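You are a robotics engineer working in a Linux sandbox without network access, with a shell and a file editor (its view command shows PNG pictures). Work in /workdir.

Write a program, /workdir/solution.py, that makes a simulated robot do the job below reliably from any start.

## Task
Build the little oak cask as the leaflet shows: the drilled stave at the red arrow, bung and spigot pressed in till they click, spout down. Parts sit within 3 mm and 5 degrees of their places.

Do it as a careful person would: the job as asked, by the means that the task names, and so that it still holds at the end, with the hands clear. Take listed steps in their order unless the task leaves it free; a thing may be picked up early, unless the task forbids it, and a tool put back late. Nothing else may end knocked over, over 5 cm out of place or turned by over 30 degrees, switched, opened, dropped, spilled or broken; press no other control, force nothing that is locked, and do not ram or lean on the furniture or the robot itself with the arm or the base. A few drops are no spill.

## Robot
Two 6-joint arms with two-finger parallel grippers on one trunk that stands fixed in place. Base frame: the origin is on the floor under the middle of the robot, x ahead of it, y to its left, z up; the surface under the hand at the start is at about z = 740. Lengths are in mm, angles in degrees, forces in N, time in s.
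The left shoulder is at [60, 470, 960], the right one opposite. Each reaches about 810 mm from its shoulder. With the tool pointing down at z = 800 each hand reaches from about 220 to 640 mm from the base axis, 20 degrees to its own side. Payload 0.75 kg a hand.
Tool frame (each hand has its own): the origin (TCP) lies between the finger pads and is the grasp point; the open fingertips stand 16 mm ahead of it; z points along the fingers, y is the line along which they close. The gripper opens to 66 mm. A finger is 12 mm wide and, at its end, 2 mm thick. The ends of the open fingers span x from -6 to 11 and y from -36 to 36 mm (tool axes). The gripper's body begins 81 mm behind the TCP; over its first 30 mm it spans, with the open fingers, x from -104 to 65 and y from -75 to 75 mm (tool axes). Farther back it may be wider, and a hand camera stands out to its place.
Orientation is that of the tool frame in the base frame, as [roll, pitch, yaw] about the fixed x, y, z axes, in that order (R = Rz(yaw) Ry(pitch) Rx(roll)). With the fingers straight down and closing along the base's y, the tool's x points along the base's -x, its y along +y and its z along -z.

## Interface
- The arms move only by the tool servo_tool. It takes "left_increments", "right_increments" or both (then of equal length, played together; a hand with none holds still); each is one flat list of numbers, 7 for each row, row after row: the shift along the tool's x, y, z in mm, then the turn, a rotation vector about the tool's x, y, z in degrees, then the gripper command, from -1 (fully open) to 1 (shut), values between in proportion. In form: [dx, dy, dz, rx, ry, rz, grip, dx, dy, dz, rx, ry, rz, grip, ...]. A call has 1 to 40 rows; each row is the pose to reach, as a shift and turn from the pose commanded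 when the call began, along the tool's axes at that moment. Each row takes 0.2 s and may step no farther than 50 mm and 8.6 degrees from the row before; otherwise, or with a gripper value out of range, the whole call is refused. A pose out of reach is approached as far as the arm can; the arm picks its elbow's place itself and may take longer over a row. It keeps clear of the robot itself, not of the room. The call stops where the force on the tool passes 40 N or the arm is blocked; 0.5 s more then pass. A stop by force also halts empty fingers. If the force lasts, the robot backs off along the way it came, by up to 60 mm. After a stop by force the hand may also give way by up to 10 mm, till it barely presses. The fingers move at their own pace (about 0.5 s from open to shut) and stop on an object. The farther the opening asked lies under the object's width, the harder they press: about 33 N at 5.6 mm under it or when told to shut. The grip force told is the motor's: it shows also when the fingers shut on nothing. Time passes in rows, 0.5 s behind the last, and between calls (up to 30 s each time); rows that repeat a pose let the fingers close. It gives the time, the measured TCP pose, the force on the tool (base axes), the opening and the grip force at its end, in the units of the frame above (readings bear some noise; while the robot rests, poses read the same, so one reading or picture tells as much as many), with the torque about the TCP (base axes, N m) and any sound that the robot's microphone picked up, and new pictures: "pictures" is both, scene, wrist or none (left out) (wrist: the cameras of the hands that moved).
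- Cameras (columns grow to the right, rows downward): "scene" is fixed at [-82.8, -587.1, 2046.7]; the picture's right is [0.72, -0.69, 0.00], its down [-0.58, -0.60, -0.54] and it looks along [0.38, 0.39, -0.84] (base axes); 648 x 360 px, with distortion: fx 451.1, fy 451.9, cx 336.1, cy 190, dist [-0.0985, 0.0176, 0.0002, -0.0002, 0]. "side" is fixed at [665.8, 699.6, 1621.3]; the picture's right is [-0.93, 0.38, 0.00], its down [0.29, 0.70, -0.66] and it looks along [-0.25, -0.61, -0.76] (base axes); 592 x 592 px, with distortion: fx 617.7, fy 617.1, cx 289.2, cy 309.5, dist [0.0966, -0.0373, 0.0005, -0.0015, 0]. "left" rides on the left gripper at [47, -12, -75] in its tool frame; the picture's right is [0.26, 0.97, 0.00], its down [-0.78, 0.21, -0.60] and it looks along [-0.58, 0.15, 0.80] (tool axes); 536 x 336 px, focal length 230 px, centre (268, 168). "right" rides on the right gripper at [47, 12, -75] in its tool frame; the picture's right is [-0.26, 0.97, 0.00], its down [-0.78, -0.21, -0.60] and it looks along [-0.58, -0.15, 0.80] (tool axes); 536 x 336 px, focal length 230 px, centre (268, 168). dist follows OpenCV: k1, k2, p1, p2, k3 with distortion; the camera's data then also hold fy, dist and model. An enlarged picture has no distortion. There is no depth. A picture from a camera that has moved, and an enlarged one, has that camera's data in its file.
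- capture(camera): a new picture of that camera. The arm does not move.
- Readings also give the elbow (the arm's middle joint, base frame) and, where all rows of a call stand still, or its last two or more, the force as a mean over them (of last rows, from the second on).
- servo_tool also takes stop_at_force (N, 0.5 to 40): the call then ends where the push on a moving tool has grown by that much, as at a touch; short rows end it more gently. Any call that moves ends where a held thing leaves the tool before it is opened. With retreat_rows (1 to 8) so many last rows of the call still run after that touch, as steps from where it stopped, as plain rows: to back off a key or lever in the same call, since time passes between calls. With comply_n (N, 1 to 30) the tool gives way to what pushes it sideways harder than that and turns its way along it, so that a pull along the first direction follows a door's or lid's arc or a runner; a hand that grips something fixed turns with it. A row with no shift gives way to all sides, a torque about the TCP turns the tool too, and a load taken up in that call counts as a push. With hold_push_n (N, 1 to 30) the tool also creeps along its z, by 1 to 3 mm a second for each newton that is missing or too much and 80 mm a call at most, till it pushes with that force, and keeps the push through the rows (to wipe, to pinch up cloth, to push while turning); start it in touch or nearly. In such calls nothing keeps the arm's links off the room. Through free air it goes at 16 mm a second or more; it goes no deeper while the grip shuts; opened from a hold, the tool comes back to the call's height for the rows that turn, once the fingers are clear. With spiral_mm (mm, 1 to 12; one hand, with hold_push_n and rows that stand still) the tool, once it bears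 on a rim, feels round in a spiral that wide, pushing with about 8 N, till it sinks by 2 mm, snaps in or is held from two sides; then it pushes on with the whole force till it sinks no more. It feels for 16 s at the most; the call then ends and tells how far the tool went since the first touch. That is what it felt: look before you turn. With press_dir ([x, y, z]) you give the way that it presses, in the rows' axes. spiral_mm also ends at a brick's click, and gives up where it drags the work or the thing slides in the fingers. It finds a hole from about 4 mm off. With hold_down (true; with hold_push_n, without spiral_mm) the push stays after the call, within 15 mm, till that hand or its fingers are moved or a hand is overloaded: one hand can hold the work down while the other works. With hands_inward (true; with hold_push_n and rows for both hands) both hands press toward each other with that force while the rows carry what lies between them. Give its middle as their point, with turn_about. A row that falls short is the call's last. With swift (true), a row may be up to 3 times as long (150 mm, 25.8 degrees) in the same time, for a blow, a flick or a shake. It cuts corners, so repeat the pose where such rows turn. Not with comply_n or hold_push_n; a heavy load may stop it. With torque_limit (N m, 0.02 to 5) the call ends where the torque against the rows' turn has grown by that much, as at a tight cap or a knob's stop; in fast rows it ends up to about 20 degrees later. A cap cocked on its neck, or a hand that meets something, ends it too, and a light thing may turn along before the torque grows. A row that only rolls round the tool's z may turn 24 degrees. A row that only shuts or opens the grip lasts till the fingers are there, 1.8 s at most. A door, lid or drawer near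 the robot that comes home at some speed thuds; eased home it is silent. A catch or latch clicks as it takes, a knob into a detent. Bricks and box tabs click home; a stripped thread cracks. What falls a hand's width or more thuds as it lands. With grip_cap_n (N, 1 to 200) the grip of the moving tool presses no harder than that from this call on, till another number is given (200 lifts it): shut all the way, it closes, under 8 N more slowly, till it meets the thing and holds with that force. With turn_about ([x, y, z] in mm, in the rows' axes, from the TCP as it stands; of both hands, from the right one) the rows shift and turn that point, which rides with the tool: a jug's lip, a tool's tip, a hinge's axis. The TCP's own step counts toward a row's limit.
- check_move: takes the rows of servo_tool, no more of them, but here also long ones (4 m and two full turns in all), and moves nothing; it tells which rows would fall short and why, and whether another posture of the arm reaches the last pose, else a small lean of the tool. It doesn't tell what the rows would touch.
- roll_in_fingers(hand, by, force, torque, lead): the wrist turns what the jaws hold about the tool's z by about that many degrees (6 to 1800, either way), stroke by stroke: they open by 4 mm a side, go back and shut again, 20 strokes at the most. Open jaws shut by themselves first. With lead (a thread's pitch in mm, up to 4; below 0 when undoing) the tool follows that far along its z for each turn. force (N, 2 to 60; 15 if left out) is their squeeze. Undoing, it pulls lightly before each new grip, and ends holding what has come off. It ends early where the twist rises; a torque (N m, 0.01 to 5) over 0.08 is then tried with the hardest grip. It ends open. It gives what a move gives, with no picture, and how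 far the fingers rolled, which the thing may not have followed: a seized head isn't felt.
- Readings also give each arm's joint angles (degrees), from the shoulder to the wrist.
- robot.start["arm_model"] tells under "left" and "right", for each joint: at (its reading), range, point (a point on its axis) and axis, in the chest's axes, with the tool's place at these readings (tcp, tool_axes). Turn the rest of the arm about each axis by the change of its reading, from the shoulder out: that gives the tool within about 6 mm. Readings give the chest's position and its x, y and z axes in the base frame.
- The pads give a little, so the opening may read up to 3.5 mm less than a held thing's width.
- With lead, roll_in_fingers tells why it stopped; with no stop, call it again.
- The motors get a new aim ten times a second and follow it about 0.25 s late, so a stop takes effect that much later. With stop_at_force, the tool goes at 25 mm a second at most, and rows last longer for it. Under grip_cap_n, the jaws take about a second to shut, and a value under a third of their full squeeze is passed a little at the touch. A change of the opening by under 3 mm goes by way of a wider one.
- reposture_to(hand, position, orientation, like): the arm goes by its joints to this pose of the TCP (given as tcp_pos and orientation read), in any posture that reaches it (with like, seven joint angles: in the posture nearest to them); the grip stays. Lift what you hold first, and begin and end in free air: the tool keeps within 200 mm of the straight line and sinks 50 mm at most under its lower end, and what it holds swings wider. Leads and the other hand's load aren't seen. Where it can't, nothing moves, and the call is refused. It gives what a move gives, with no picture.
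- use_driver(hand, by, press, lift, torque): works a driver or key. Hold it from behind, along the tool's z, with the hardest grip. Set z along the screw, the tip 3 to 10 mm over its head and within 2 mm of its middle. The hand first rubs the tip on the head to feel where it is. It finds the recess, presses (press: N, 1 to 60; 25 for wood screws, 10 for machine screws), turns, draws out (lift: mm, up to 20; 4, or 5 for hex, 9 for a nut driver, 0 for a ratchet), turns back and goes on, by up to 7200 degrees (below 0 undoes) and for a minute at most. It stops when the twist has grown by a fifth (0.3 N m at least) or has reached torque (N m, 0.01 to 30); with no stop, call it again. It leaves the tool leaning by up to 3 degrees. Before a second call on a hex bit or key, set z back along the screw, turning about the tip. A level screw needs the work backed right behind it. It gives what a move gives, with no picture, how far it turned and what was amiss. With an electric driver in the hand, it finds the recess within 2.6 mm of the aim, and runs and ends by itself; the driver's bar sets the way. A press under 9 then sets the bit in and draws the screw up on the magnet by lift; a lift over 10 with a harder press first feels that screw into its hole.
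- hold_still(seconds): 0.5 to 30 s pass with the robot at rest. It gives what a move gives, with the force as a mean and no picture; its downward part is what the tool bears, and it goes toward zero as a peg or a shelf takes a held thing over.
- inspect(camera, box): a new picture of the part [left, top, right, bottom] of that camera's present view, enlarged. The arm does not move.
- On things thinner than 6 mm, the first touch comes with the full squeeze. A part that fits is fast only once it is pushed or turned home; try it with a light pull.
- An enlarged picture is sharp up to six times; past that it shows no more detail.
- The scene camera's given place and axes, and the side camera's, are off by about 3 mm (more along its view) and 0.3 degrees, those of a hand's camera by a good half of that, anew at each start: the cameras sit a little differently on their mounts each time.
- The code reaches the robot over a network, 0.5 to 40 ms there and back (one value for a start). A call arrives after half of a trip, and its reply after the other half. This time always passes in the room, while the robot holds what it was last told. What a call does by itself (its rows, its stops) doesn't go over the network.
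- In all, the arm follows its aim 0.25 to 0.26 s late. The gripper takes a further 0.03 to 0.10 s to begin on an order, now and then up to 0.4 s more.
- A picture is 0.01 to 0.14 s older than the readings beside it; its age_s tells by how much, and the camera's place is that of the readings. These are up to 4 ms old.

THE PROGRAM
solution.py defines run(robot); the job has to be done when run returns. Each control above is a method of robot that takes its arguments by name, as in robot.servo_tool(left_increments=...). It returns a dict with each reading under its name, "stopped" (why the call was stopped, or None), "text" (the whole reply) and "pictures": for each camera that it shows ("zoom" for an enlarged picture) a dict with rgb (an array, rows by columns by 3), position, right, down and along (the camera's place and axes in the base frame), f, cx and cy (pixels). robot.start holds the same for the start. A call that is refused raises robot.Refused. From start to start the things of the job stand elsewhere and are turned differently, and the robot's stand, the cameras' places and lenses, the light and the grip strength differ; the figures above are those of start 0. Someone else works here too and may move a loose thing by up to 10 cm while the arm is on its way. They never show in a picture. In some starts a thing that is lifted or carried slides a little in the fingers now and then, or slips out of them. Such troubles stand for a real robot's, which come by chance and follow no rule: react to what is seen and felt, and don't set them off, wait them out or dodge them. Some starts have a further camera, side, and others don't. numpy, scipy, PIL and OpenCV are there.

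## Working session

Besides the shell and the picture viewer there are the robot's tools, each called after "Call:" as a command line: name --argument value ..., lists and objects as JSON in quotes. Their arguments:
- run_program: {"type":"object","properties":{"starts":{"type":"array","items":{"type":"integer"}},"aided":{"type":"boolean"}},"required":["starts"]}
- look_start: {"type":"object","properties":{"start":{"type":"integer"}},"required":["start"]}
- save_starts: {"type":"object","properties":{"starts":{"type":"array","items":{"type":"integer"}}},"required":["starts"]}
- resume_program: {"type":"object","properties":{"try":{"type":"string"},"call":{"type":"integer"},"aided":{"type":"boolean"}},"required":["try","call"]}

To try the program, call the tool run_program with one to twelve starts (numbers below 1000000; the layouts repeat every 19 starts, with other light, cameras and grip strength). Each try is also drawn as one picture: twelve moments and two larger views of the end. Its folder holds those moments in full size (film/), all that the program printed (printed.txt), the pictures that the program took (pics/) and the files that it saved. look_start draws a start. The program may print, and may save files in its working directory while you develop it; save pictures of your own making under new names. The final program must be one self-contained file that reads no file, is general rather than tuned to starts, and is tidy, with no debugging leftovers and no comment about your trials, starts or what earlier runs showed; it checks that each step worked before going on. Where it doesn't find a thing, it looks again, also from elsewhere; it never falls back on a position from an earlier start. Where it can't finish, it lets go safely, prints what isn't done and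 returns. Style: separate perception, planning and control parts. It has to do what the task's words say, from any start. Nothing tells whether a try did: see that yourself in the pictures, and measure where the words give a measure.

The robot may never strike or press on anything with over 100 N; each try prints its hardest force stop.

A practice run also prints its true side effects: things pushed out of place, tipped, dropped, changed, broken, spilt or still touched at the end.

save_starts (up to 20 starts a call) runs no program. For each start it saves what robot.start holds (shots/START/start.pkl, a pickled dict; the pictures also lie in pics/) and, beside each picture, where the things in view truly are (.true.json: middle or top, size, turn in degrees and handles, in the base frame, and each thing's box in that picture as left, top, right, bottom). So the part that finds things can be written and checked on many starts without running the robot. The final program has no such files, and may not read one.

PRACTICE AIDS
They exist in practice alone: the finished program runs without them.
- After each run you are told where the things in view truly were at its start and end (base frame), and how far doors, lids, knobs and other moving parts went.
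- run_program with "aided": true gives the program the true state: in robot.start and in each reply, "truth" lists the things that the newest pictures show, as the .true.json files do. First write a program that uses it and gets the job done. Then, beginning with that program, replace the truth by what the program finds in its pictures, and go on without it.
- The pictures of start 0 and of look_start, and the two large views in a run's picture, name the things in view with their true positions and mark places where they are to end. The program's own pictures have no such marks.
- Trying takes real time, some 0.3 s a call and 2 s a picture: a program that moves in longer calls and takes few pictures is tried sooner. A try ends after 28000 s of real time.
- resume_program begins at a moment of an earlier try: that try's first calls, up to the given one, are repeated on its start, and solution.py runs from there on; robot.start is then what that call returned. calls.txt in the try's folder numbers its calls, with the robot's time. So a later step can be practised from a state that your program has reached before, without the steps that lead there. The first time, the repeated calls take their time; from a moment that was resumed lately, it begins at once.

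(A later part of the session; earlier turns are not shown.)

```bash
cd /workdir && cat src/e_world.py src/f_find.py
```

```text
# ======================================================================================
# Perception: one Kalman filter over the arms' errors, the cameras' mounts and all things.
# ======================================================================================

FIXED_CAMERAS = ("scene", "side")


def doubt(mm, degrees):
    """The covariance of a twist, from one size or three for its shift and for its turn."""
    return np.diag(np.r_[np.broadcast_to(mm, 3), np.broadcast_to(degrees, 3)] ** 2.0)


IN_FRONT, IN_FRONT_DOUBT = pose([520, 0, 740 - TABLE_LEVEL]), doubt([50, 70, 4], [0.1, 0.1, 2])


def camera_pose(picture):
    return frame(picture["position"], picture["along"], picture["down"])


def hand_bodies(hand, tool, opening):
    return [Body(hand, PALM, tool),
            *[Body(hand, FINGERS[side], tool @ pose(side * opening / 2 * Y)) for side in (1, -1)]]


def arm_bodies(hand, tool, elbow, opening):
    """The palm, the two fingers, the forearm and the upper arm."""
    wrist = apply(tool, -HAND_LENGTH * Z)
    sideways = np.cross(Z, wrist - SHOULDER[hand])
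    return hand_bodies(hand, tool, opening) + [Body(hand, LIMB, frame(elbow, wrist - elbow, sideways)),
                                               Body(hand, LIMB, frame(SHOULDER[hand], elbow - SHOULDER[hand], sideways))]


class Thing(Body):
    """A body whose pose is estimated: against the kit, or in the hand that holds it."""

    def __init__(self, name, shape, slot):
        super().__init__(name, shape, np.eye(4))
        self.slot, self.anchor, self.holder, self.seated, self.drilled = slot, np.eye(4), None, False, 0.0


class World:
    def __init__(self, start):
        self.state, self.spread = np.zeros(0), np.zeros((0, 0))
        self.things, self.joints, self.opening = [], {}, {}
        self.arm_slots = {hand: self._new_slot(np.diag(ARM_ERROR_SIZE ** 2)) for hand in HANDS}
        self.mounts = dict(CAMERA_MOUNT)
        self.camera_slots = {hand: self._new_slot(doubt(1.7, 0.2)) for hand in HANDS}
        for name in FIXED_CAMERAS:
            if name in start["pictures"]:
                self.mounts[name] = camera_pose(start["pictures"][name])
                self.camera_slots[name] = self._new_slot(doubt([3, 3, 6], 0.3))
        self.free_slots = []
        self.kit = Thing("kit", KIT, self._new_slot(IN_FRONT_DOUBT))
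        self.kit.anchor = IN_FRONT
        self.things.append(self.kit)
        self.read(start)

    def _new_slot(self, spread):
        self.state = np.r_[self.state, np.zeros(len(spread))]
        self.spread = block_diag(self.spread, spread)
        return np.arange(len(self.state) - len(spread), len(self.state))

    def read(self, reply):
        """Take in new readings."""
        for hand in HANDS:
            axes = Rotation.from_euler("xyz", reply[hand + "_orientation"], degrees=True).as_matrix()
            joints = backward(hand, pose(reply[hand + "_tcp_pos"], axes))
            if hand in self.joints:
                self.jog(hand, np.exp(-np.abs(joints - self.joints[hand]) / 1.5))
            self.joints[hand], self.opening[hand] = joints, reply[hand + "_gripper_width"]
        self._refresh()

    def jog(self, hand, kept=np.full(6, 0.5)):
        """After a move or a touch, only a share is kept of what was known of the joints' play."""
        play = self.arm_slots[hand][PLAY]
        self.state[play] *= kept
        self.spread[play] *= kept[:, None]
        self.spread[:, play] *= kept
        self.spread[play, play] += ARM_ERROR_SIZE[PLAY] ** 2 * (1 - kept ** 2)
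        self._refresh()

    def reach(self, hand, joints):
        """Where the tool and the elbow truly are at these readings."""
        return forward(hand, joints, self.state[self.arm_slots[hand]])

    def posture(self, hand, tool):
        """The readings at which the tool truly has this pose."""
        errors = self.state[self.arm_slots[hand]]
        aim = pose(-errors[SHIFT]) @ tool
        for _ in range(2):
            joints = backward(hand, aim) - errors[OFFSET] - errors[PLAY]
            aim = aim @ inv(forward(hand, joints, errors)[0]) @ tool
        return backward(hand, aim) - errors[OFFSET] - errors[PLAY]

    def tool(self, hand, state=None):
        state = self.state if state is None else state
        return forward(hand, self.joints[hand], state[..., self.arm_slots[hand]])[0]

    def mount(self, name, state=None):
        twist = (self.state if state is None else state)[..., self.camera_slots[name]]
        return self.mounts[name] @ pose(twist[..., :3], rot(twist[..., 3:]))

    def camera(self, name, state=None):
        return self.tool(name, state) @ self.mount(name, state) if name in HANDS else self.mount(name, state)

    def _pose_of(self, thing, state):
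        twist = state[..., thing.slot]
        if thing.holder:
            return self.tool(thing.holder, state) @ nudged(pose(PAD), twist) @ pose(-PAD) @ thing.anchor
        placed = thing.shape.nudged(thing.anchor, twist)
        return placed if thing is self.kit else self._pose_of(self.kit, state) @ placed

    def _refresh(self):
        for thing in self.things:
            thing.pose = self._pose_of(thing, self.state)

    def on_kit(self, at):
        """A pose as it reads in the kit's frame."""
        return inv(self.kit.pose) @ at

    def add(self, name, shape, at, spread):
        thing = Thing(name, shape, self.free_slots.pop() if self.free_slots else self._new_slot(spread))
        self.things.append(thing)
        self.put(thing, at, spread)
        return thing

    def forget(self, thing):
        self.things.remove(thing)
        self.free_slots.append(thing.slot)

    def put(self, thing, at, spread, holder=None):
        """Start afresh on a thing. The doubt of a held one is about the pads, in the tool's axes."""
        thing.holder, thing.anchor = holder, inv(self.tool(holder) if holder else self.kit.pose) @ at
        self.state[thing.slot] = self.spread[thing.slot] = self.spread[:, thing.slot] = 0
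        self.loosen(thing, spread)
        self._refresh()

    def count_as_seated(self, thing, seated=True):
        """The edges of the seated staves serve as the kit's own."""
        thing.seated = seated
        self.kit.shape = KIT.joined([Body(stave.name, stave.shape, self.on_kit(stave.pose))
                                     for stave in self.things if stave.seated and "stave" in stave.name])

    def loosen(self, thing, spread):
        self.spread[np.ix_(thing.slot, thing.slot)] += spread

    def named(self, name):
        return [thing for thing in self.things if thing.name == name]

    def held_by(self, hand):
        return [thing for thing in self.things if thing.holder == hand]

    def arm(self, hand):
        return arm_bodies(hand, *self.reach(hand, self.joints[hand]), self.opening[hand])

    def in_the_way(self, name):
        """The parts of the robot that can hide things from this camera."""
        return [body for hand in HANDS for body in self.arm(hand)
                if hand != name or body.shape in FINGERS.values()]

    def view(self, name, picture):
        return View(picture, self.camera(name), self.in_the_way(name))

    def measure(self, name, view, thing, sure=(4.0, 0.3, 1.5), **search):
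        """Find a thing in the view just taken by this camera, and learn from it if it is clear."""
        others = [other for other in self.things if other is not thing]
        noise, ray = doubt(0.15, 0.08), thing.centre - view.eye
        noise[:3, :3] += np.outer(ray, ray) * (0 if thing is self.kit else 0.003) ** 2
        return self._measure(name, view, thing, lambda state: self._pose_of(thing, state),
                             others, sure, noise, search)

    def measure_fingers(self, hand, view):
        """Learn where the camera sits on the hand from the open fingers in its view."""
        view = copy.copy(view)
        view.occluders = []
        return self._measure(hand, view, Body(hand, OPEN_FINGERS, self.tool(hand)),
                             lambda state: self.tool(hand, state), [], (8.0, 0.35, 2.0), doubt(0.5, 0.5), {})

    def _measure(self, name, view, body, pose_of, others, sure, noise, search):
        camera, start = self.camera(name), pose_of(self.state)

        def seeming_twist(state):
            return body.shape.twist(start, camera @ inv(self.camera(name, state)) @ pose_of(state))

        slopes = seeming_twist(self.state + 0.01 * np.eye(len(self.state))).T / 0.01
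        expected = slopes @ self.spread @ slopes.T + noise
        view.pose = camera
        fit = locate([view], body, expected, others, **search)
        if np.any(np.array([fit.score, fit.share, fit.lead]) < sure):
            return None
        gain = self.spread @ slopes.T @ np.linalg.inv(expected)
        seen, change = body.shape.twist(start, fit.pose), np.zeros(len(self.state))
        for _ in range(3):
            change = gain @ (seen - seeming_twist(self.state + change) + slopes @ change)
        self.state += change
        self.spread -= gain @ (expected - fit.spread) @ gain.T
        self.spread = (self.spread + self.spread.T) / 2
        self._refresh()
        view.pose, view.occluders = self.camera(name), self.in_the_way(name)
        return fit

    def doubt_between(self, thing, point, other):
        """How far a point that rides on a thing may be off against the other, in its least known direction."""
        def place(state):
            return apply(inv(self._pose_of(other, state)) @ self._pose_of(thing, state), point)

        slopes = (place(self.state + 0.01 * np.eye(len(self.state))) - place(self.state)).T / 0.01
        return np.sqrt(np.linalg.eigvalsh(slopes @ self.spread @ slopes.T)[-1])


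# ======================================================================================
# Perception: finding parts whose place is not known, from several views.
# ======================================================================================

WORK_SPACE = np.array([[TABLE_EDGE - 4, -560, TABLE_LEVEL + 3], [330, 640, 220]])
STRAIGHT_EDGE = Shape(marks=[(np.array([-40 * Z, 40 * Z]), np.array([X, -X]))],
                      blocks=[box(-1, 1, -1, 1, -40, 40)], spacing=7)
LENGTHWISE = (np.abs(STAVE.tangents[:, 2]) > 0.9) & ~STAVE.rounded
STAVE_WAIST = np.flatnonzero(LENGTHWISE & (np.abs(STAVE.points[:, 2] - 75) < 55))[::7]
STAVE_EDGES = np.r_[np.flatnonzero(LENGTHWISE)[::6], np.flatnonzero(np.abs(STAVE.tangents[:, 2]) < 0.9)[::3]]
STAVE_FLIPS = pose([-0.5, 0, 75]) @ turn(180 * np.array([0 * X, X, Y, Z])) @ pose([0.5, 0, -75])
STAVE_STRAY = np.array([1.3, 1.3, 1, 1.3, 1.3, 6])
HOOP_COLOURS = {"iron hoop": (-1.7, 0.35), "steel hoop": (-0.42, 0.17), "brass hoop": (-0.5, 1.4)}


def in_work_space(points):
    return ((points > WORK_SPACE[0]) & (points < WORK_SPACE[1])).all(-1)


def floor_heights(spots):
    """The height of the kit's topmost surface at each of these spots."""
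    heights = np.full(len(spots), TABLE_LEVEL)
    for solid in KIT.solids:
        top = solid.corners[:, 2].max()
        heights[(solid.distance(np.c_[spots, np.full(len(spots), top - 1)]) < 0) & (heights < top)] = top
    return heights


def slides(reach):
    return pose(np.outer(np.arange(-reach, reach + 1, 2.5), Z))


def landmarks(shape, poses):
    """Numbers that lie close together for like poses."""
    return apply(poses, shape.centre + shape.radius * np.array([0.2 * X, 0.6 * Z, -0.6 * Z])).reshape(-1, 9)


def line_coordinates(middles, directions):
    """Numbers that lie close together for pieces of the same line."""
    squares = directions[:, :, None] * directions[:, None, :]
    return np.c_[middles - 0.85 * directions * dot(middles - middles.mean(0), directions)[:, None],
                 45 * squares.reshape(-1, 9)]


def shade_score(views, body, others):
    """How well the light and the dark patches of a body are borne out."""
    points, normals, shades = np.split(body.shape.patches, [3, 6], 1)
    points, normals, score = apply(body.pose, points), normals @ body.pose[:3, :3].T, 0.0
    for view in views:
        seen = (dot(unit(view.eye - points), normals) > 0.25) & view.shows(points, others)
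        score += view.lightness(view.project(points[seen])) @ shades[seen, 0]
    return score


def hoop_metal(views, body, others):
    """Which hoop has the lightness and the warmth of this one's wall."""
    outward = circle(1, 0, 36)
    points = apply(body.pose, body.shape.centre + outward * (body.shape.corners[:, 0].max() - 1))
    colours = [np.zeros((1, 2))]
    for view in views:
        steep = np.abs(dot(unit(view.eye - points), outward @ body.pose[:3, :3].T))
        u, v = np.round(view.project(points[(steep > 0.35) & view.shows(points, others)])).astype(int).T
        red, green, blue = (view.rgb[v, u] + 8.0).T
        colours.append(np.log(np.c_[green / view.middle_shade, red / blue]))
    colour = np.median(np.vstack(colours), 0)
    return min(HOOP_COLOURS, key=lambda name: norm(colour - HOOP_COLOURS[name]))


def drilled_score(views, at, others):
    """How clearly a stave at this pose shows the tap hole and its ring."""
    return refine(views, Body("", TAP_HOLE_ONLY, at), at, doubt(0.6, 0.2), others, (3,)).score


class Search:
    """Views in the kit's frame, with the edges wiped out that the robot and known things explain."""

    def __init__(self, views, known):
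        self.views, self.known = views, []
        self.maps = [self._uncovered_ridges(view) for view in views]
        for body in known:
            self.explain(body)

    @staticmethod
    def _uncovered_ridges(view):
        pixels = np.stack(np.meshgrid(*[np.arange(2, size, 4) for size in view.size]), -1)
        covered = hidden_by(view.occluders, view.eye, view.eye + 2000 * view.rays(pixels), 1.5)
        clear = cv2.resize((~covered).astype(np.uint8), tuple(view.size), interpolation=cv2.INTER_NEAREST)
        return np.clip(view.ridge_maps(1.3) * (200 * clear), -127, 127).astype(np.int8)

    def explain(self, body):
        for view, maps in zip(self.views, self.maps):
            outline = Outline(view, body, self.known)
            pixels, normals, _ = outline.linearise(body.pose)
            reach = 0.7 * body.shape.spacing * view.focal / norm(apply(body.pose, outline.points) - view.eye)
            along = normals[:, ::-1] * [-1, 1] * reach[:, None]
            strokes = np.round(np.stack([pixels - along, pixels + along], 1)).astype(np.int32)
            for k, ridges in enumerate(maps):
                near = strokes[(outline.directions - k + 1) % 8 <= 2]
                cv2.polylines(ridges.view(np.uint8), list(near), False, 0, 4)
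        self.known.append(body)

    def blurred(self):
        """The same search, more forgiving of poses that are a little off."""
        other = copy.copy(self)
        other.maps = [np.array([cv2.GaussianBlur(2 * ridges.astype(np.int16), (0, 0), 2.2) for ridges in maps])
                      for maps in self.maps]
        return other

    def sweep(self, shape, poses, chosen):
        """How much unexplained edge the chosen points of a shape meet at each pose."""
        if len(poses) > 1500:
            return np.concatenate([self.sweep(shape, part, chosen)
                                   for part in np.array_split(poses, len(poses) // 1500 + 1)])
        points, tangents, normal1, normal2 = (rows[chosen].astype(np.float32) for rows in (
            shape.points, shape.tangents, shape.normal1, shape.normal2))
        scores = np.zeros(len(poses), np.float32)
        for view, maps in zip(self.views, self.maps):
            local = (inv(view.pose) @ poses).astype(np.float32)
            eyes = inv(local)[:, :3, 3].astype(np.float32)
            front1, front2 = (eyes @ normal.T > dot(normal, points) for normal in (normal1, normal2))
            facing = (front1 | front2) & ~(shape.rounded[chosen] & front1 & front2)
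            x, y, z = (local[:, k, :3] @ points.T + local[:, k, 3:] for k in range(3))
            dx, dy, dz = (local[:, k, :3] @ tangents.T for k in range(3))
            z = np.maximum(z, 10)
            x, y = x / z, y / z
            length, direction = cv2.cartToPolar(y * dz - dy, dx - x * dz)
            u, v = (np.clip(a * view.focal + (middle + 0.5), 0, size - 1).astype(np.int32)
                    for a, middle, size in zip((x, y), view.middle.tolist(), view.size.tolist()))
            layer = (direction * (8 / np.pi) + 0.5).astype(np.int32) % 8
            met = maps.ravel().take((layer * maps.shape[1] + v) * maps.shape[2] + u)
            scores += dot(met * facing, np.minimum(length * view.focal / z, 1))
        return scores / 200

    def best_variant(self, shape, poses, changes, chosen):
        """For each pose, the best one that these changes make of it, and its score."""
        tried = poses[:, None] @ changes
        scores = self.sweep(shape, tried.reshape(-1, 4, 4), chosen).reshape(len(poses), -1)
        return tried[np.arange(len(poses)), scores.argmax(1)], scores.max(1)

    def climb(self, shape, poses, chosen, stray, samples=40):
        """Move each pose to a better one nearby."""
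        random = np.random.default_rng(0)
        for scale in (1, 0.65, 0.4):
            twists = np.vstack([np.zeros(6), scale * stray * random.normal(size=(samples, 6))])
            poses, scores = self.best_variant(shape, poses, shape.nudged(np.eye(4), twists), chosen)
        return poses, scores

    def overlap(self, shape, poses):
        """How deep the shape lies in the known things at each pose."""
        return np.maximum(-clearance(CORES.get(shape, shape), poses, self.known, 0.0), 0)

    def fit(self, shape, start):
        fit = refine(self.views, Body("", shape, start), start, doubt(3, 4), self.known, (4, 3))
        fit.score += shade_score(self.views, Body("", shape, fit.pose), self.known)
        fit.score -= 8 * max(self.overlap(shape, fit.pose[None])[0] - 3, 0) ** 2
        fit.score *= in_work_space(apply(fit.pose, shape.centre))
        return fit

    def _segments(self, view, maps):
        """The rays through the ends of a view's unexplained straight edges."""
        grey = cv2.convertScaleAbs(np.log(view.rgb[..., 1:].mean(-1) + 25), alpha=105, beta=-338)
        found = cv2.createLineSegmentDetector().detect(grey)[0]
        ends = np.zeros((0, 2, 2)) if found is None else found.reshape(-1, 2, 2)
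        along = ends[:, 1] - ends[:, 0]
        directions = np.round(np.arctan2(along[:, 0], -along[:, 1]) / np.pi * 8).astype(int) % 8
        spots = ends[:, None, 0] + along[:, None] * np.linspace(0.1, 0.9, 9)[:, None]
        u, v = np.clip(spots + 0.5, 0, view.size - 1).astype(int).T
        worth = maps[directions, v, u].mean(0) * (norm(along) - 10)
        return view.rays(ends[[k for k in np.argsort(-worth)[:110] if worth[k] > 0 and norm(along[k]) > 10]])

    def lines(self, most):
        """Straight edges in space, no longer than a stave, as poses with z along them."""
        segments = [(view.eye, self._segments(view, maps)) for view, maps in zip(self.views, self.maps)]
        middles, directions = [0 * Z], [Z]
        for (eye_a, rays_a), (eye_b, rays_b) in itertools.combinations(segments, 2):
            plane_a, plane_b = (unit(np.cross(rays[:, 0], rays[:, 1])) for rays in (rays_a, rays_b))
            a, b = np.nonzero(np.abs(plane_a @ plane_b.T) < 0.98)
            depth_a = (plane_b[b] @ (eye_b - eye_a))[:, None] / dot(rays_a[a], plane_b[b, None])
            depth_b = (plane_a[a] @ (eye_a - eye_b))[:, None] / dot(rays_b[b], plane_a[a, None])
            ends = np.concatenate([eye_a + rays_a[a] * depth_a[..., None],
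                                   eye_b + rays_b[b] * depth_b[..., None]], 1)
            along = unit(ends[:, 1] - ends[:, 0])
            places = dot(ends - ends[:, :1], along[:, None])
            shared = np.minimum(places[:, 2:].max(1), places[:, 1]) - np.maximum(places[:, 2:].min(1), 0)
            good = ((shared > 18) & (np.ptp(places, axis=1) < 175) & (depth_a > 0).all(1)
                    & (depth_b > 0).all(1) & in_work_space(ends.mean(1)))
            middles.append((ends[:, 0] + along * (places.min(1) + places.max(1))[:, None] / 2)[good])
            directions.append(along[good])
        middles, directions = np.vstack(middles), np.vstack(directions)
        poses = frame(middles, directions, [0.48, 0.6, 0.64])
        scores = self.sweep(STRAIGHT_EDGE, poses, slice(None))
        return poses[distinct(line_coordinates(middles, directions), scores, 5, most)]

    def stave_candidates(self, most):
        """Staves laid along the straight edges, and staves that stand in the racks."""
        lines = self.lines(25 * most + 150)
        rolls = turn(np.outer(np.arange(0, 360, 12), Z))
        rolled = [self.best_variant(STAVE, lines, np.vstack([rolls @ pose([-x, y, -75]),
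                                                            rolls @ pose([-x, -y, -75])]), STAVE_WAIST)
                  for x, y in ((STAVE_INSIDE, 14.2), (3.5, 17.6))]
        poses, scores = map(np.concatenate, zip(*rolled))
        poses = poses[distinct(landmarks(STAVE, poses), scores, 10, 14 * most + 60)]
        poses = self.climb(STAVE, poses, STAVE_WAIST, STAVE_STRAY)[0]
        poses = self.best_variant(STAVE, poses, np.vstack([slides(55), slides(55) @ STAVE_FLIPS[1]]), STAVE_EDGES)[0]
        leans = np.array([turn([sideways, lean, 0]) @ turn(way * Z)
                          for way in (0, 180) for lean in range(-7, 8) for sideways in (-2, 0, 2)])
        racked = self.best_variant(STAVE, pose(RACK_SLOTS), leans, STAVE_EDGES)[0]
        return np.vstack([poses[in_work_space(apply(poses, STAVE.centre))], racked])

    def fit_stave(self, start):
        """Fit a stave either end first and either face up."""
        poses = start @ STAVE_FLIPS
        for _ in range(2):
            poses = self.climb(STAVE, poses, STAVE_EDGES, STAVE_STRAY, 60)[0]
            poses, scores = self.best_variant(STAVE, poses, slides(20), STAVE_EDGES)
        fits = [self.fit(STAVE, at) for at in poses[scores >= scores.max() - 0.25 * abs(scores.max())]]
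        return max(fits, key=lambda fit: fit.score)

    def staves(self, wanted):
        """Up to so many staves, the clearest first; each that is found helps to find the next."""
        found = []
        for least in (65, 48, 48):
            pool, misses, before = self.stave_candidates(wanted - len(found)), 0, len(found)
            while len(found) < wanted and misses < 6:
                pool = pool[self.overlap(STAVE, pool) < 7]
                if not len(pool):
                    break
                best = pool[self.sweep(STAVE, pool, STAVE_EDGES).argmax()]
                pool = pool[norm(landmarks(STAVE, pool) - landmarks(STAVE, best)) > 20]
                fit = self.fit_stave(best)
                if fit.score > least:
                    found.append(fit)
                    self.explain(Body("stave", STAVE, fit.pose))
                else:
                    misses += 1
            if len(found) == wanted or (len(found) == before and least < 50):
                break
        return found

    def resting(self, shape, attitudes, zone, most=6):
        """Likely poses of a part that rests within a zone of the kit, turned in one of these ways."""
        spots = np.stack(np.meshgrid(*[np.arange(low, high, 4.0) for low, high in zone.T]), -1).reshape(-1, 2)
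        spots = np.c_[spots, floor_heights(spots)]
        attitudes = attitudes @ pose(-shape.centre)
        attitudes = pose(np.outer(-apply(attitudes, shape.corners)[..., 2].min(1), Z)) @ attitudes
        points = np.flatnonzero(~shape.rounded | (shape.radius > 30))
        coarse, few = self.blurred(), points[::len(points) // 50 + 1]
        poses, scores = map(np.concatenate, zip(*[
            coarse.best_variant(shape, pose(part), attitudes, few)
            for part in np.array_split(spots, len(spots) * len(attitudes) // 20000 + 1)]))
        poses = poses[distinct(apply(poses, shape.centre), scores, 8, 8 * most)]
        stray = np.r_[2, 2, 3, np.full(3, np.clip(300 / shape.radius, 4, 12))]
        poses = coarse.climb(shape, poses, few, stray)[0]
        poses, scores = self.climb(shape, poses, np.arange(0, len(shape.points), len(shape.points) // 150 + 1), stray / 2)
        return poses[distinct(apply(poses, shape.centre), scores, shape.radius / 2, most)]
```

```bash
cd /workdir && cat src/g1_plan.py; sed -n 1,230p src/g2_grips.py
```

```text
# ======================================================================================
# Planning: clearances, routes and viewpoints.
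# ======================================================================================

FAR = 25.0
TRAVEL_CLEARANCE, ARM_MARGIN = 14.0, 15.0
JOINT_COST = np.array([1, 1, 1, 0.5, 0.6, 0.35])
REST = {"left": np.array([-15.0, -30, 105, 0, 85, 0]), "right": np.array([15.0, -30, 105, 0, 85, 0])}


def clearance(shape, poses, obstacles, far=FAR):
    """For each pose of a shape, its least distance from the obstacles, up to far."""
    least = np.full(len(poses), far)
    middles = apply(poses, shape.centre)
    for obstacle in obstacles:
        margin = obstacle.margin
        near = np.flatnonzero(norm(middles - obstacle.centre) - margin < shape.radius + obstacle.shape.radius + far)
        if not len(near):
            continue
        relative = inv(obstacle.pose) @ poses[near]
        for piece in shape.bulk:
            centres = apply(relative, piece.centre)
            for solid in obstacle.shape.bulk:
                close = (solid.distance(centres) - margin < piece.radius + least[near]) & (least[near] > -6 - margin)
                if close.any():
                    found = solid.distance(apply(relative[close], piece.skin)).min(1) - margin
                    least[near[close]] = np.minimum(least[near[close]], found)
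    return least


def hand_clearance(tools, opening, obstacles):
    """The room around a hand at each pose; its body has to keep farther off than its fingers."""
    fingers = [clearance(FINGERS[side], tools @ pose(np.multiply.outer(side * opening / 2, Y)), obstacles)
               for side in (1, -1)]
    return np.min([*fingers, clearance(PALM, tools, obstacles, FAR + 6) - 6], 0)


class Planner:
    def __init__(self, world):
        self.world = world
        self.random = np.random.default_rng(1)
        self.unseen_height = STAVE_HEIGHT

    def room(self, without=()):
        """The floor, and then everything else that is in nobody's hand."""
        kit = self.world.kit
        return [Body("floor", FLOOR, kit.pose), Body("fixtures", FIXTURES, kit.pose),
                *[thing for thing in self.world.things if thing.holder is None and thing not in (kit, *without)]]

    def other_arm(self, hand):
        """The other arm and what that holds."""
        return [body.grown(ARM_MARGIN) for body in self.world.arm(OTHER[hand])] + self.world.held_by(OTHER[hand])

    def surroundings(self, hand):
        return self.room() + self.other_arm(hand)

    def forearms(self, hand, joints):
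        return arm_bodies(hand, *self.world.reach(hand, joints), 0)[3].pose

    def arm_clearance(self, hand, joints, obstacles, opening=None, laden=True):
        """The room around the arm and what it holds, in each of these postures."""
        world = self.world
        opening = world.opening[hand] if opening is None else opening
        tools = world.reach(hand, joints)[0]
        gaps = [hand_clearance(tools, opening, obstacles + [STAND]),
                clearance(LIMB, self.forearms(hand, joints), obstacles, FAR + 10) - 10]
        gaps += [clearance(thing.shape, tools @ inv(world.tool(hand)) @ thing.pose, obstacles + [STAND])
                 for thing in world.held_by(hand) if laden]
        return np.min(gaps, 0)

    def headroom(self, hand, joints):
        """How far the hand and what it holds stay above the height that unseen things may reach."""
        world = self.world
        bodies = hand_bodies(hand, world.tool(hand), FULL_OPENING) + world.held_by(hand)
        corners = np.vstack([apply(inv(world.tool(hand)) @ body.pose, body.shape.corners) for body in bodies])
        return apply(world.reach(hand, joints)[0], corners)[..., 2].min(-1) - world.kit.pose[2, 3] - self.unseen_height

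    def line(self, hand, tools):
        """Postures that lead the tool straight through these poses, or None if there are none."""
        steps = []
        for a, b in zip([self.world.tool(hand), *tools], tools):
            mm, degrees = gap(a, b)
            count = int(max(mm / 12, degrees / 4)) + 1
            steps += list(nudged(a, np.outer(np.arange(1, count + 1) / count, twist_between(a, b))))
        joints = np.vstack([self.world.joints[hand], self.world.posture(hand, np.array(steps))])
        smooth = np.abs(np.diff(joints, axis=0)).max() < 25
        return joints[1:] if smooth and room_to_move(joints[1:]).min() > -4 else None

    def route(self, hand, goal, opening=None):
        """Postures that lead to the goal clear of everything, or None."""
        start, obstacles = self.world.joints[hand], self.surroundings(hand)
        ends = np.array([start, goal])
        tight = np.minimum(self.arm_clearance(hand, ends, obstacles, opening), TRAVEL_CLEARANCE) - 1.5
        end_tools, low = self.world.reach(hand, ends)[0], self.headroom(hand, ends) - 6

        def passable(a, b):
            steps = np.linspace(a, b, int(np.abs((b - a) * JOINT_COST).sum() / 2.5) + 3)
            away = norm(self.world.reach(hand, steps)[0][:, None, :3, 3] - end_tools[:, :3, 3])
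            away = np.maximum(away - 15, 0)
            return ((self.headroom(hand, steps) >= np.minimum((low + away / 3).min(1), 0)).all()
                    and (self.arm_clearance(hand, steps, obstacles, opening)
                         >= np.minimum((tight + away / 5).min(1), TRAVEL_CLEARANCE)).all())

        if passable(start, goal):
            return ends[1:]
        backed = [pose(up * Z) @ tool @ pose(-back * Z) for tool in end_tools
                  for up, back in ((0, 50), (50, 0), (120, 0), (50, 70), (200, 0), (120, 120))]
        between = start + self.random.random((40, 1)) * (goal - start)
        between += self.random.normal([0, -18, 0, 0, 0, 0], [12, 14, 18, 20, 20, 25], (40, 6))
        stops = np.vstack([self.world.posture(hand, np.array(backed)), between, REST[hand]])
        stops = np.clip(stops, JOINT_LOW, JOINT_HIGH)
        stops = np.vstack([ends, stops[self.arm_clearance(hand, stops, obstacles, opening) >= tight.min()]])
        costs, known = norm((stops[:, None] - stops) * JOINT_COST) + 5, set()
        costs[0, 1] = costs[1, 0] = np.inf
        for _ in range(150):
            before = dijkstra(costs, indices=1, return_predecessors=True)[1]
            if before[0] < 0:
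                break
            way = [0]
            while way[-1] != 1:
                way.append(before[way[-1]])
            for a, b in zip(way, way[1:]):
                if (a, b) not in known and not passable(stops[a], stops[b]):
                    costs[a, b] = costs[b, a] = np.inf
                    break
                known.add((a, b))
            else:
                return stops[way[1:]]
        return None

    def viewpoint(self, hand, points, known, scenery, obstacles, distances, elevations, opening=FULL_OPENING):
        """The posture from which the hand's camera adds most to what is known of the points.

        known holds each point's information matrix. Returns (posture, gain) or None.
        """
        world, count = self.world, 3500
        weight = 1 / np.trace(known, axis1=1, axis2=2)
        targets = points[self.random.choice(len(points), count, p=weight / weight.sum())]
        steep = np.radians(self.random.uniform(*elevations, count))[:, None]
        looks = heading(self.random.uniform(-180, 180, count)) * np.cos(steep) - Z * np.sin(steep)
        eyes = targets - looks * self.random.uniform(*distances, count)[:, None]
        in_picture = np.c_[self.random.uniform([-0.3, -0.5], [0.5, -0.05], (count, 2)), np.ones(count)]
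        cameras = frame(eyes, looks, self.random.normal(size=(count, 3))) @ inv(frame(0 * Z, in_picture, Y))
        joints = world.posture(hand, cameras @ inv(world.mount(hand)))
        usable = np.flatnonzero((room_to_move(joints) > 5) & (np.abs(joints[:, 3]) < 115))
        usable = usable[self.headroom(hand, joints[usable]) > 0][:300]
        joints, cameras = joints[usable], cameras[usable]
        local = apply(inv(cameras), points)
        seen = (np.abs(local[..., :2]) < local[..., 2:] * [1.05, 0.66]).all(-1)
        own = hand_bodies(hand, inv(world.mount(hand)), opening)[1:]
        own += [Body(hand, thing.shape, inv(world.camera(hand)) @ thing.pose) for thing in world.held_by(hand)]
        seen[seen] = ~hidden_by(own, np.zeros(3), local[seen], 2.0)
        eyes, spots = np.broadcast_arrays(cameras[:, None, :3, 3], points)
        seen[seen] = ~hidden_by(scenery, eyes[seen], spots[seen])
        gains = (np.linalg.slogdet(known + bearing_information(eyes, spots) * seen[..., None, None])[1]
                 - np.linalg.slogdet(known)[1]).mean(1)
        effort = norm((joints - world.joints[hand]) * JOINT_COST)
        order = np.argsort(-gains * (1 - effort / 900))
        for batch in np.array_split(order, 8):
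            if len(batch):
                free = batch[self.arm_clearance(hand, joints[batch], obstacles, opening) >= FAR]
                if len(free):
                    return joints[free[0]], gains[free[0]]
        return None


def bearing_information(eyes, points):
    """What a look from each eye tells of each point's place, in units of a look from 300 mm."""
    rays = points - eyes
    across = np.eye(3) - unit(rays)[..., None] * unit(rays)[..., None, :]
    return across * (300 / np.maximum(norm(rays), 150))[..., None, None] ** 2


# ======================================================================================
# Planning: how each part can be gripped, and the chain of grips from where it lies to its seat.
# ======================================================================================

TIP = 16.0
STAND_OFF = 60.0
JOINT_MARGIN = 3.0
HAND_OVER_COST = 2.0


@dataclass
class Grip:
    """The tool's pose in a part's frame, the width between the pads, and how unwelcome it is."""
    pose: np.ndarray
    width: float
    cost: float = 0.0
    hand: str = None
    family: int = -1
    opening: float = FULL_OPENING
    way_out: np.ndarray = None


def grips_about(contact, closing, width, depths=(10,), cost=0.0):
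    """Grips from all sides that close along one line; depth is how far the fingertips pass it."""
    square = frame(contact, Z if abs(closing @ Z) < 0.9 else X, closing)
    return [Grip(square @ turn(side * Y) @ turn(flip * Z) @ pose([-PAD[0], 0, depth - TIP]), width,
                 cost + 0.12 * (max(depths) - depth))
            for side in range(0, 360, 15) for flip in (0, 180) for depth in depths]


def stave_radius(height):
    radii, _, tops = np.array(STAVE_STEPS).T
    return radii[np.searchsorted(tops, height)]


def stave_grips():
    """Grips across a stave's thickness and across its width."""
    grips = []
    for height in (30, 58, 86, 110, 135, 142):
        radius = stave_radius(height)
        outside, corner = radius - SLOT_RADIUS, radius * heading(17.4) - SLOT_RADIUS * X
        grips += grips_about([(outside + STAVE_INSIDE) / 2, 0, height], X, outside - STAVE_INSIDE,
                             cost=0.3 * (height > 140))
        grips += grips_about([corner[0], 0, height], Y, 2 * corner[1], (7,), 0.2 + 0.4 * (height > 140))
    return grips


def slanted_stave_grips(edgewise, count=50000):
    """The poses, widths and costs of grips that are shallow or askew, across the width or the thickness."""
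    random = np.random.default_rng(3)
    height, inset, side = random.uniform([4, -1, 0], [146, 1, 360], (count, 3)).T
    limits = np.array([[42], [30], [4]] if edgewise else [[25], [55], [6]])
    skew, roll, aside = limits * random.uniform(-1, 1, (3, count)) * random.random((3, count)) ** 0.7
    outside, edge = (stave_radius(height)[:, None] * heading(17.4) - SLOT_RADIUS * X).T[:2]
    if edgewise:
        axis, face, middle, half = 0, (STAVE_INSIDE, outside), np.c_[outside - 3 + 7 * inset, aside], edge
        widths = 2 * half / np.cos(np.radians(skew)) + 0.3 * np.abs(skew)
        costs = (skew / 16) ** 2 + (roll / 20) ** 2
    else:
        half = (outside + 2.5 - STAVE_INSIDE) / 2
        axis, face, middle = 1, (-14.2, 14.2), np.c_[STAVE_INSIDE + half + aside, 15 * inset]
        widths = 2 * half + 0.3 * (np.abs(skew) + np.abs(roll))
        costs = (skew / 16) ** 2 + (roll / 28) ** 2
    poses = pose(np.c_[middle, height], spin(2, 90 * axis) @ spin(0, skew) @ spin(2, roll) @ spin(1, side)
                 @ spin(2, 180 * random.integers(2, size=count))) @ pose([-4, 0, 5 - TIP])
    pads = np.array([apply(poses @ pose(np.outer(way * half, Y)), box(-1, 8.8, 0, 0, -5, 15.5))[..., axis]
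                     for way in (1, -1)])
    bite = (np.minimum(pads.max(2), face[1]) - np.maximum(pads.min(2), face[0])).min(0) / (1 + axis)
    costs += 0.4 + 0.3 * np.maximum(8 - bite, 0) + np.abs(aside) / 8 + 0.05 * np.maximum(np.abs(height - 75) - 58, 0)
    return poses[bite > 3], widths[bite > 3], costs[bite > 3]


class Kind:
    """What is common to parts of one sort: their shape, their grips and how they come to rest."""

    def __init__(self, shape, grips, rests=(), spin_step=360):
        self.shape, self._grips = shape, grips
        self.spins = turn(np.outer(np.arange(0, 360, spin_step), Z))
        self.rests = np.array([turn(way * Z) @ turn(rest) for rest in rests
                               for way in range(0, 360, 360 if spin_step < 360 and not np.any(rest % 180) else 20)])

    @cached_property
    def grips(self):
        """Those grips in which only the pads touch the part, numbered by family."""
        tools = np.array([grip.pose for grip in self._grips])
        widths = np.array([grip.width for grip in self._grips])
        part = [Body("", Shape(blocks=[solid.corners for solid in self.shape.solids]), np.eye(4))]
        fits = hand_clearance(tools, widths + 5, part) > 0.5
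        return [replace(grip, family=k) for k, grip in enumerate(itertools.compress(self._grips, fits))]

    def all_grips(self):
        return [replace(grip, pose=spin @ grip.pose) for spin in self.spins for grip in self.grips]

    @cached_property
    def first_grips(self):
        """The poses, widths, costs and families of all grips by which the part may be taken up."""
        table = [np.array(column) for column in zip(*[(g.pose, g.width, g.cost, g.family) for g in self.all_grips()])]
        if self.shape in (STAVE, TAP_STAVE):
            for slanted in map(slanted_stave_grips, (True, False)):
                table = map(np.concatenate, zip(table, (*slanted, np.full(len(slanted[0]), -1))))
        return list(table)


def hoop_kind(shape):
    radius, _, height = shape.corners.max(0)
    grips = [grip for grip in grips_about([radius - 1, 0, height - 4], X, 2.1, (6,)) if grip.pose[2, 2] < -0.3]
    return Kind(shape, grips, [0 * X], 15)


KINDS = {
    "stick": Kind(STICK, [grip for height in (40, 80, 106) for grip in grips_about(height * Z, Y, 17.2, (7,))],
                  [90 * X], 30),
    "tap stave": Kind(TAP_STAVE, stave_grips()),
    "stave": Kind(STAVE, stave_grips()),
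    **{name: hoop_kind(shape) for name, shape in HOOPS.items()},
    "lid": Kind(LID, grips_about(17.5 * Z, Y, 40, (8, 5)), [0 * X, 180 * X], 30),
    "bung": Kind(BUNG, grips_about(8 * Z, Y, 27.8, (8, 5)), [0 * X, 68 * X, 180 * X], 30),
    "spigot": Kind(SPIGOT, grips_about([-21, 0, 1], Y, 15, (7, 4)) + grips_about([-15, 0, 7.1], Z, 29.1, (5, 2), 1),
                   [90 * X, -90 * X]),
}


@dataclass(eq=False)
class Seat:
    """Where a part belongs: its pose on the kit, or on the part of another seat, and how it gets there.

    It enters along way, with tip first, for a length of engage; before that it comes from aside.
    It may be let go short of the seat by any of shorts, and may get caught at any of perches.
    A part with play has to be centred by sight. thing is the part that has been let go here.
    """
    name: str
    kit: Thing
    goal: np.ndarray
    way: np.ndarray
    tip: np.ndarray
    engage: float
    shorts: tuple = (0,)
    perches: tuple = (0, 5)
    aside: np.ndarray = field(default_factory=lambda: 0 * X)
    on: "Seat" = None
    has_play: bool = False
    needs_click: bool = False
    has_clicked: bool = False
    thing: Thing = None

    @property
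    def host(self):
        return self.on.thing if self.on else self.kit

    @property
    def is_filled(self):
        return self.thing is not None and self.thing.seated

    @property
    def inward(self):
        """The way in, in the base frame."""
        return self.at(0)[:3, :3] @ self.way

    def at(self, height, aside=0.0):
        return self.host.pose @ self.goal @ pose(aside * self.aside - height * self.way)

    def miss(self, at):
        """How far the tip of a part at this pose is from its place: short of it, and off its line; and its slant."""
        relative = inv(self.at(0)) @ at
        offset = apply(relative, self.tip) - self.tip
        is_round = len(KINDS[self.name].spins) > 1
        return (-offset @ self.way, norm(np.cross(offset, self.way)),
                angle(relative[:3, 2], Z) if is_round else norm(rotvec(relative)))

    def is_home(self, at, leeway=0.0):
        short, off, slant = self.miss(at)
        return short < 1.6 + leeway and off < 2.8 and slant < (2 + leeway if self.name in HOOPS else 3.5)


@dataclass
class Placing:
    """A way to seat a held part: how it is spun, where it is let go and how the hand leaves."""
    cost: float
    spin: np.ndarray
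    short: float
    opening: float
    way_out: np.ndarray


def strain(joints, slack=0.0):
    """A cost for postures near the joints' ends; infinite for those that can't be."""
    room = room_to_move(joints)
    costs = 0.06 * np.maximum(14 - room, 0) + 0.25 * np.maximum(7 - room, 0)
    return np.where(room > JOINT_MARGIN - 1.5 * slack, costs, np.inf)


def cheapest_first(costs, size, most):
    """The indices of the finite costs, in batches."""
    order = np.argsort(costs)[:min(np.isfinite(costs).sum(), most)]
    return [order[k:k + size] for k in range(0, len(order), size)]


class GripPlanner:
    def __init__(self, planner):
        self.planner, self.world = planner, planner.world
        random = np.random.default_rng(2)
        self.meetings = pose(random.uniform([310, -170, 880], [520, 170, 1080], (2000, 3)),
                             Rotation.random(2000, random).as_matrix())

    def strain_at(self, hand, *tool_poses, slack=0.0):
        """The worst strain over several stacks of tool poses; later stacks are tried where needed."""
        worst = np.where(room_to_move(backward(hand, tool_poses[0])) > -6 - slack, 0, np.inf)
        for tools in tool_poses:
            live = np.flatnonzero(np.isfinite(worst))
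            if len(live):
                worst[live] = np.maximum(worst[live], strain(self.world.posture(hand, tools[live]), slack))
        return worst

    def _open_hand(self, hand, tools, widths, thing, obstacles, margins, slack=0.0):
        """For a hand that comes to or leaves these poses: the cost, its opening and its way out."""
        best = np.full(len(tools), np.inf), np.zeros(len(tools)), np.zeros((len(tools), 3))
        floor, firm = obstacles[:1], obstacles[1:]
        back = -tools[:, :3, 2]
        for margin in margins:
            openings = np.minimum(widths + margin, FULL_OPENING)
            inside = hand_clearance(tools, openings, floor) + 2
            for bodies, leeway in ((firm, 0), ([thing], 2)):
                live = np.flatnonzero(inside > 0.8)
                inside[live] = np.minimum(inside[live], hand_clearance(tools[live], openings[live], bodies) + leeway)
            for ways in (back, unit(back + 2 * Z)):
                cost, room = np.full(len(tools), 0.08 * (margins[0] - margin) + 0.1 * (ways is not back)), inside.copy()
                for distance in (8, 20, 38, STAND_OFF):
                    live = np.flatnonzero((room > 0.8) & (cost + 0.3 * np.maximum(4 - room, 0) < best[0]))
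```

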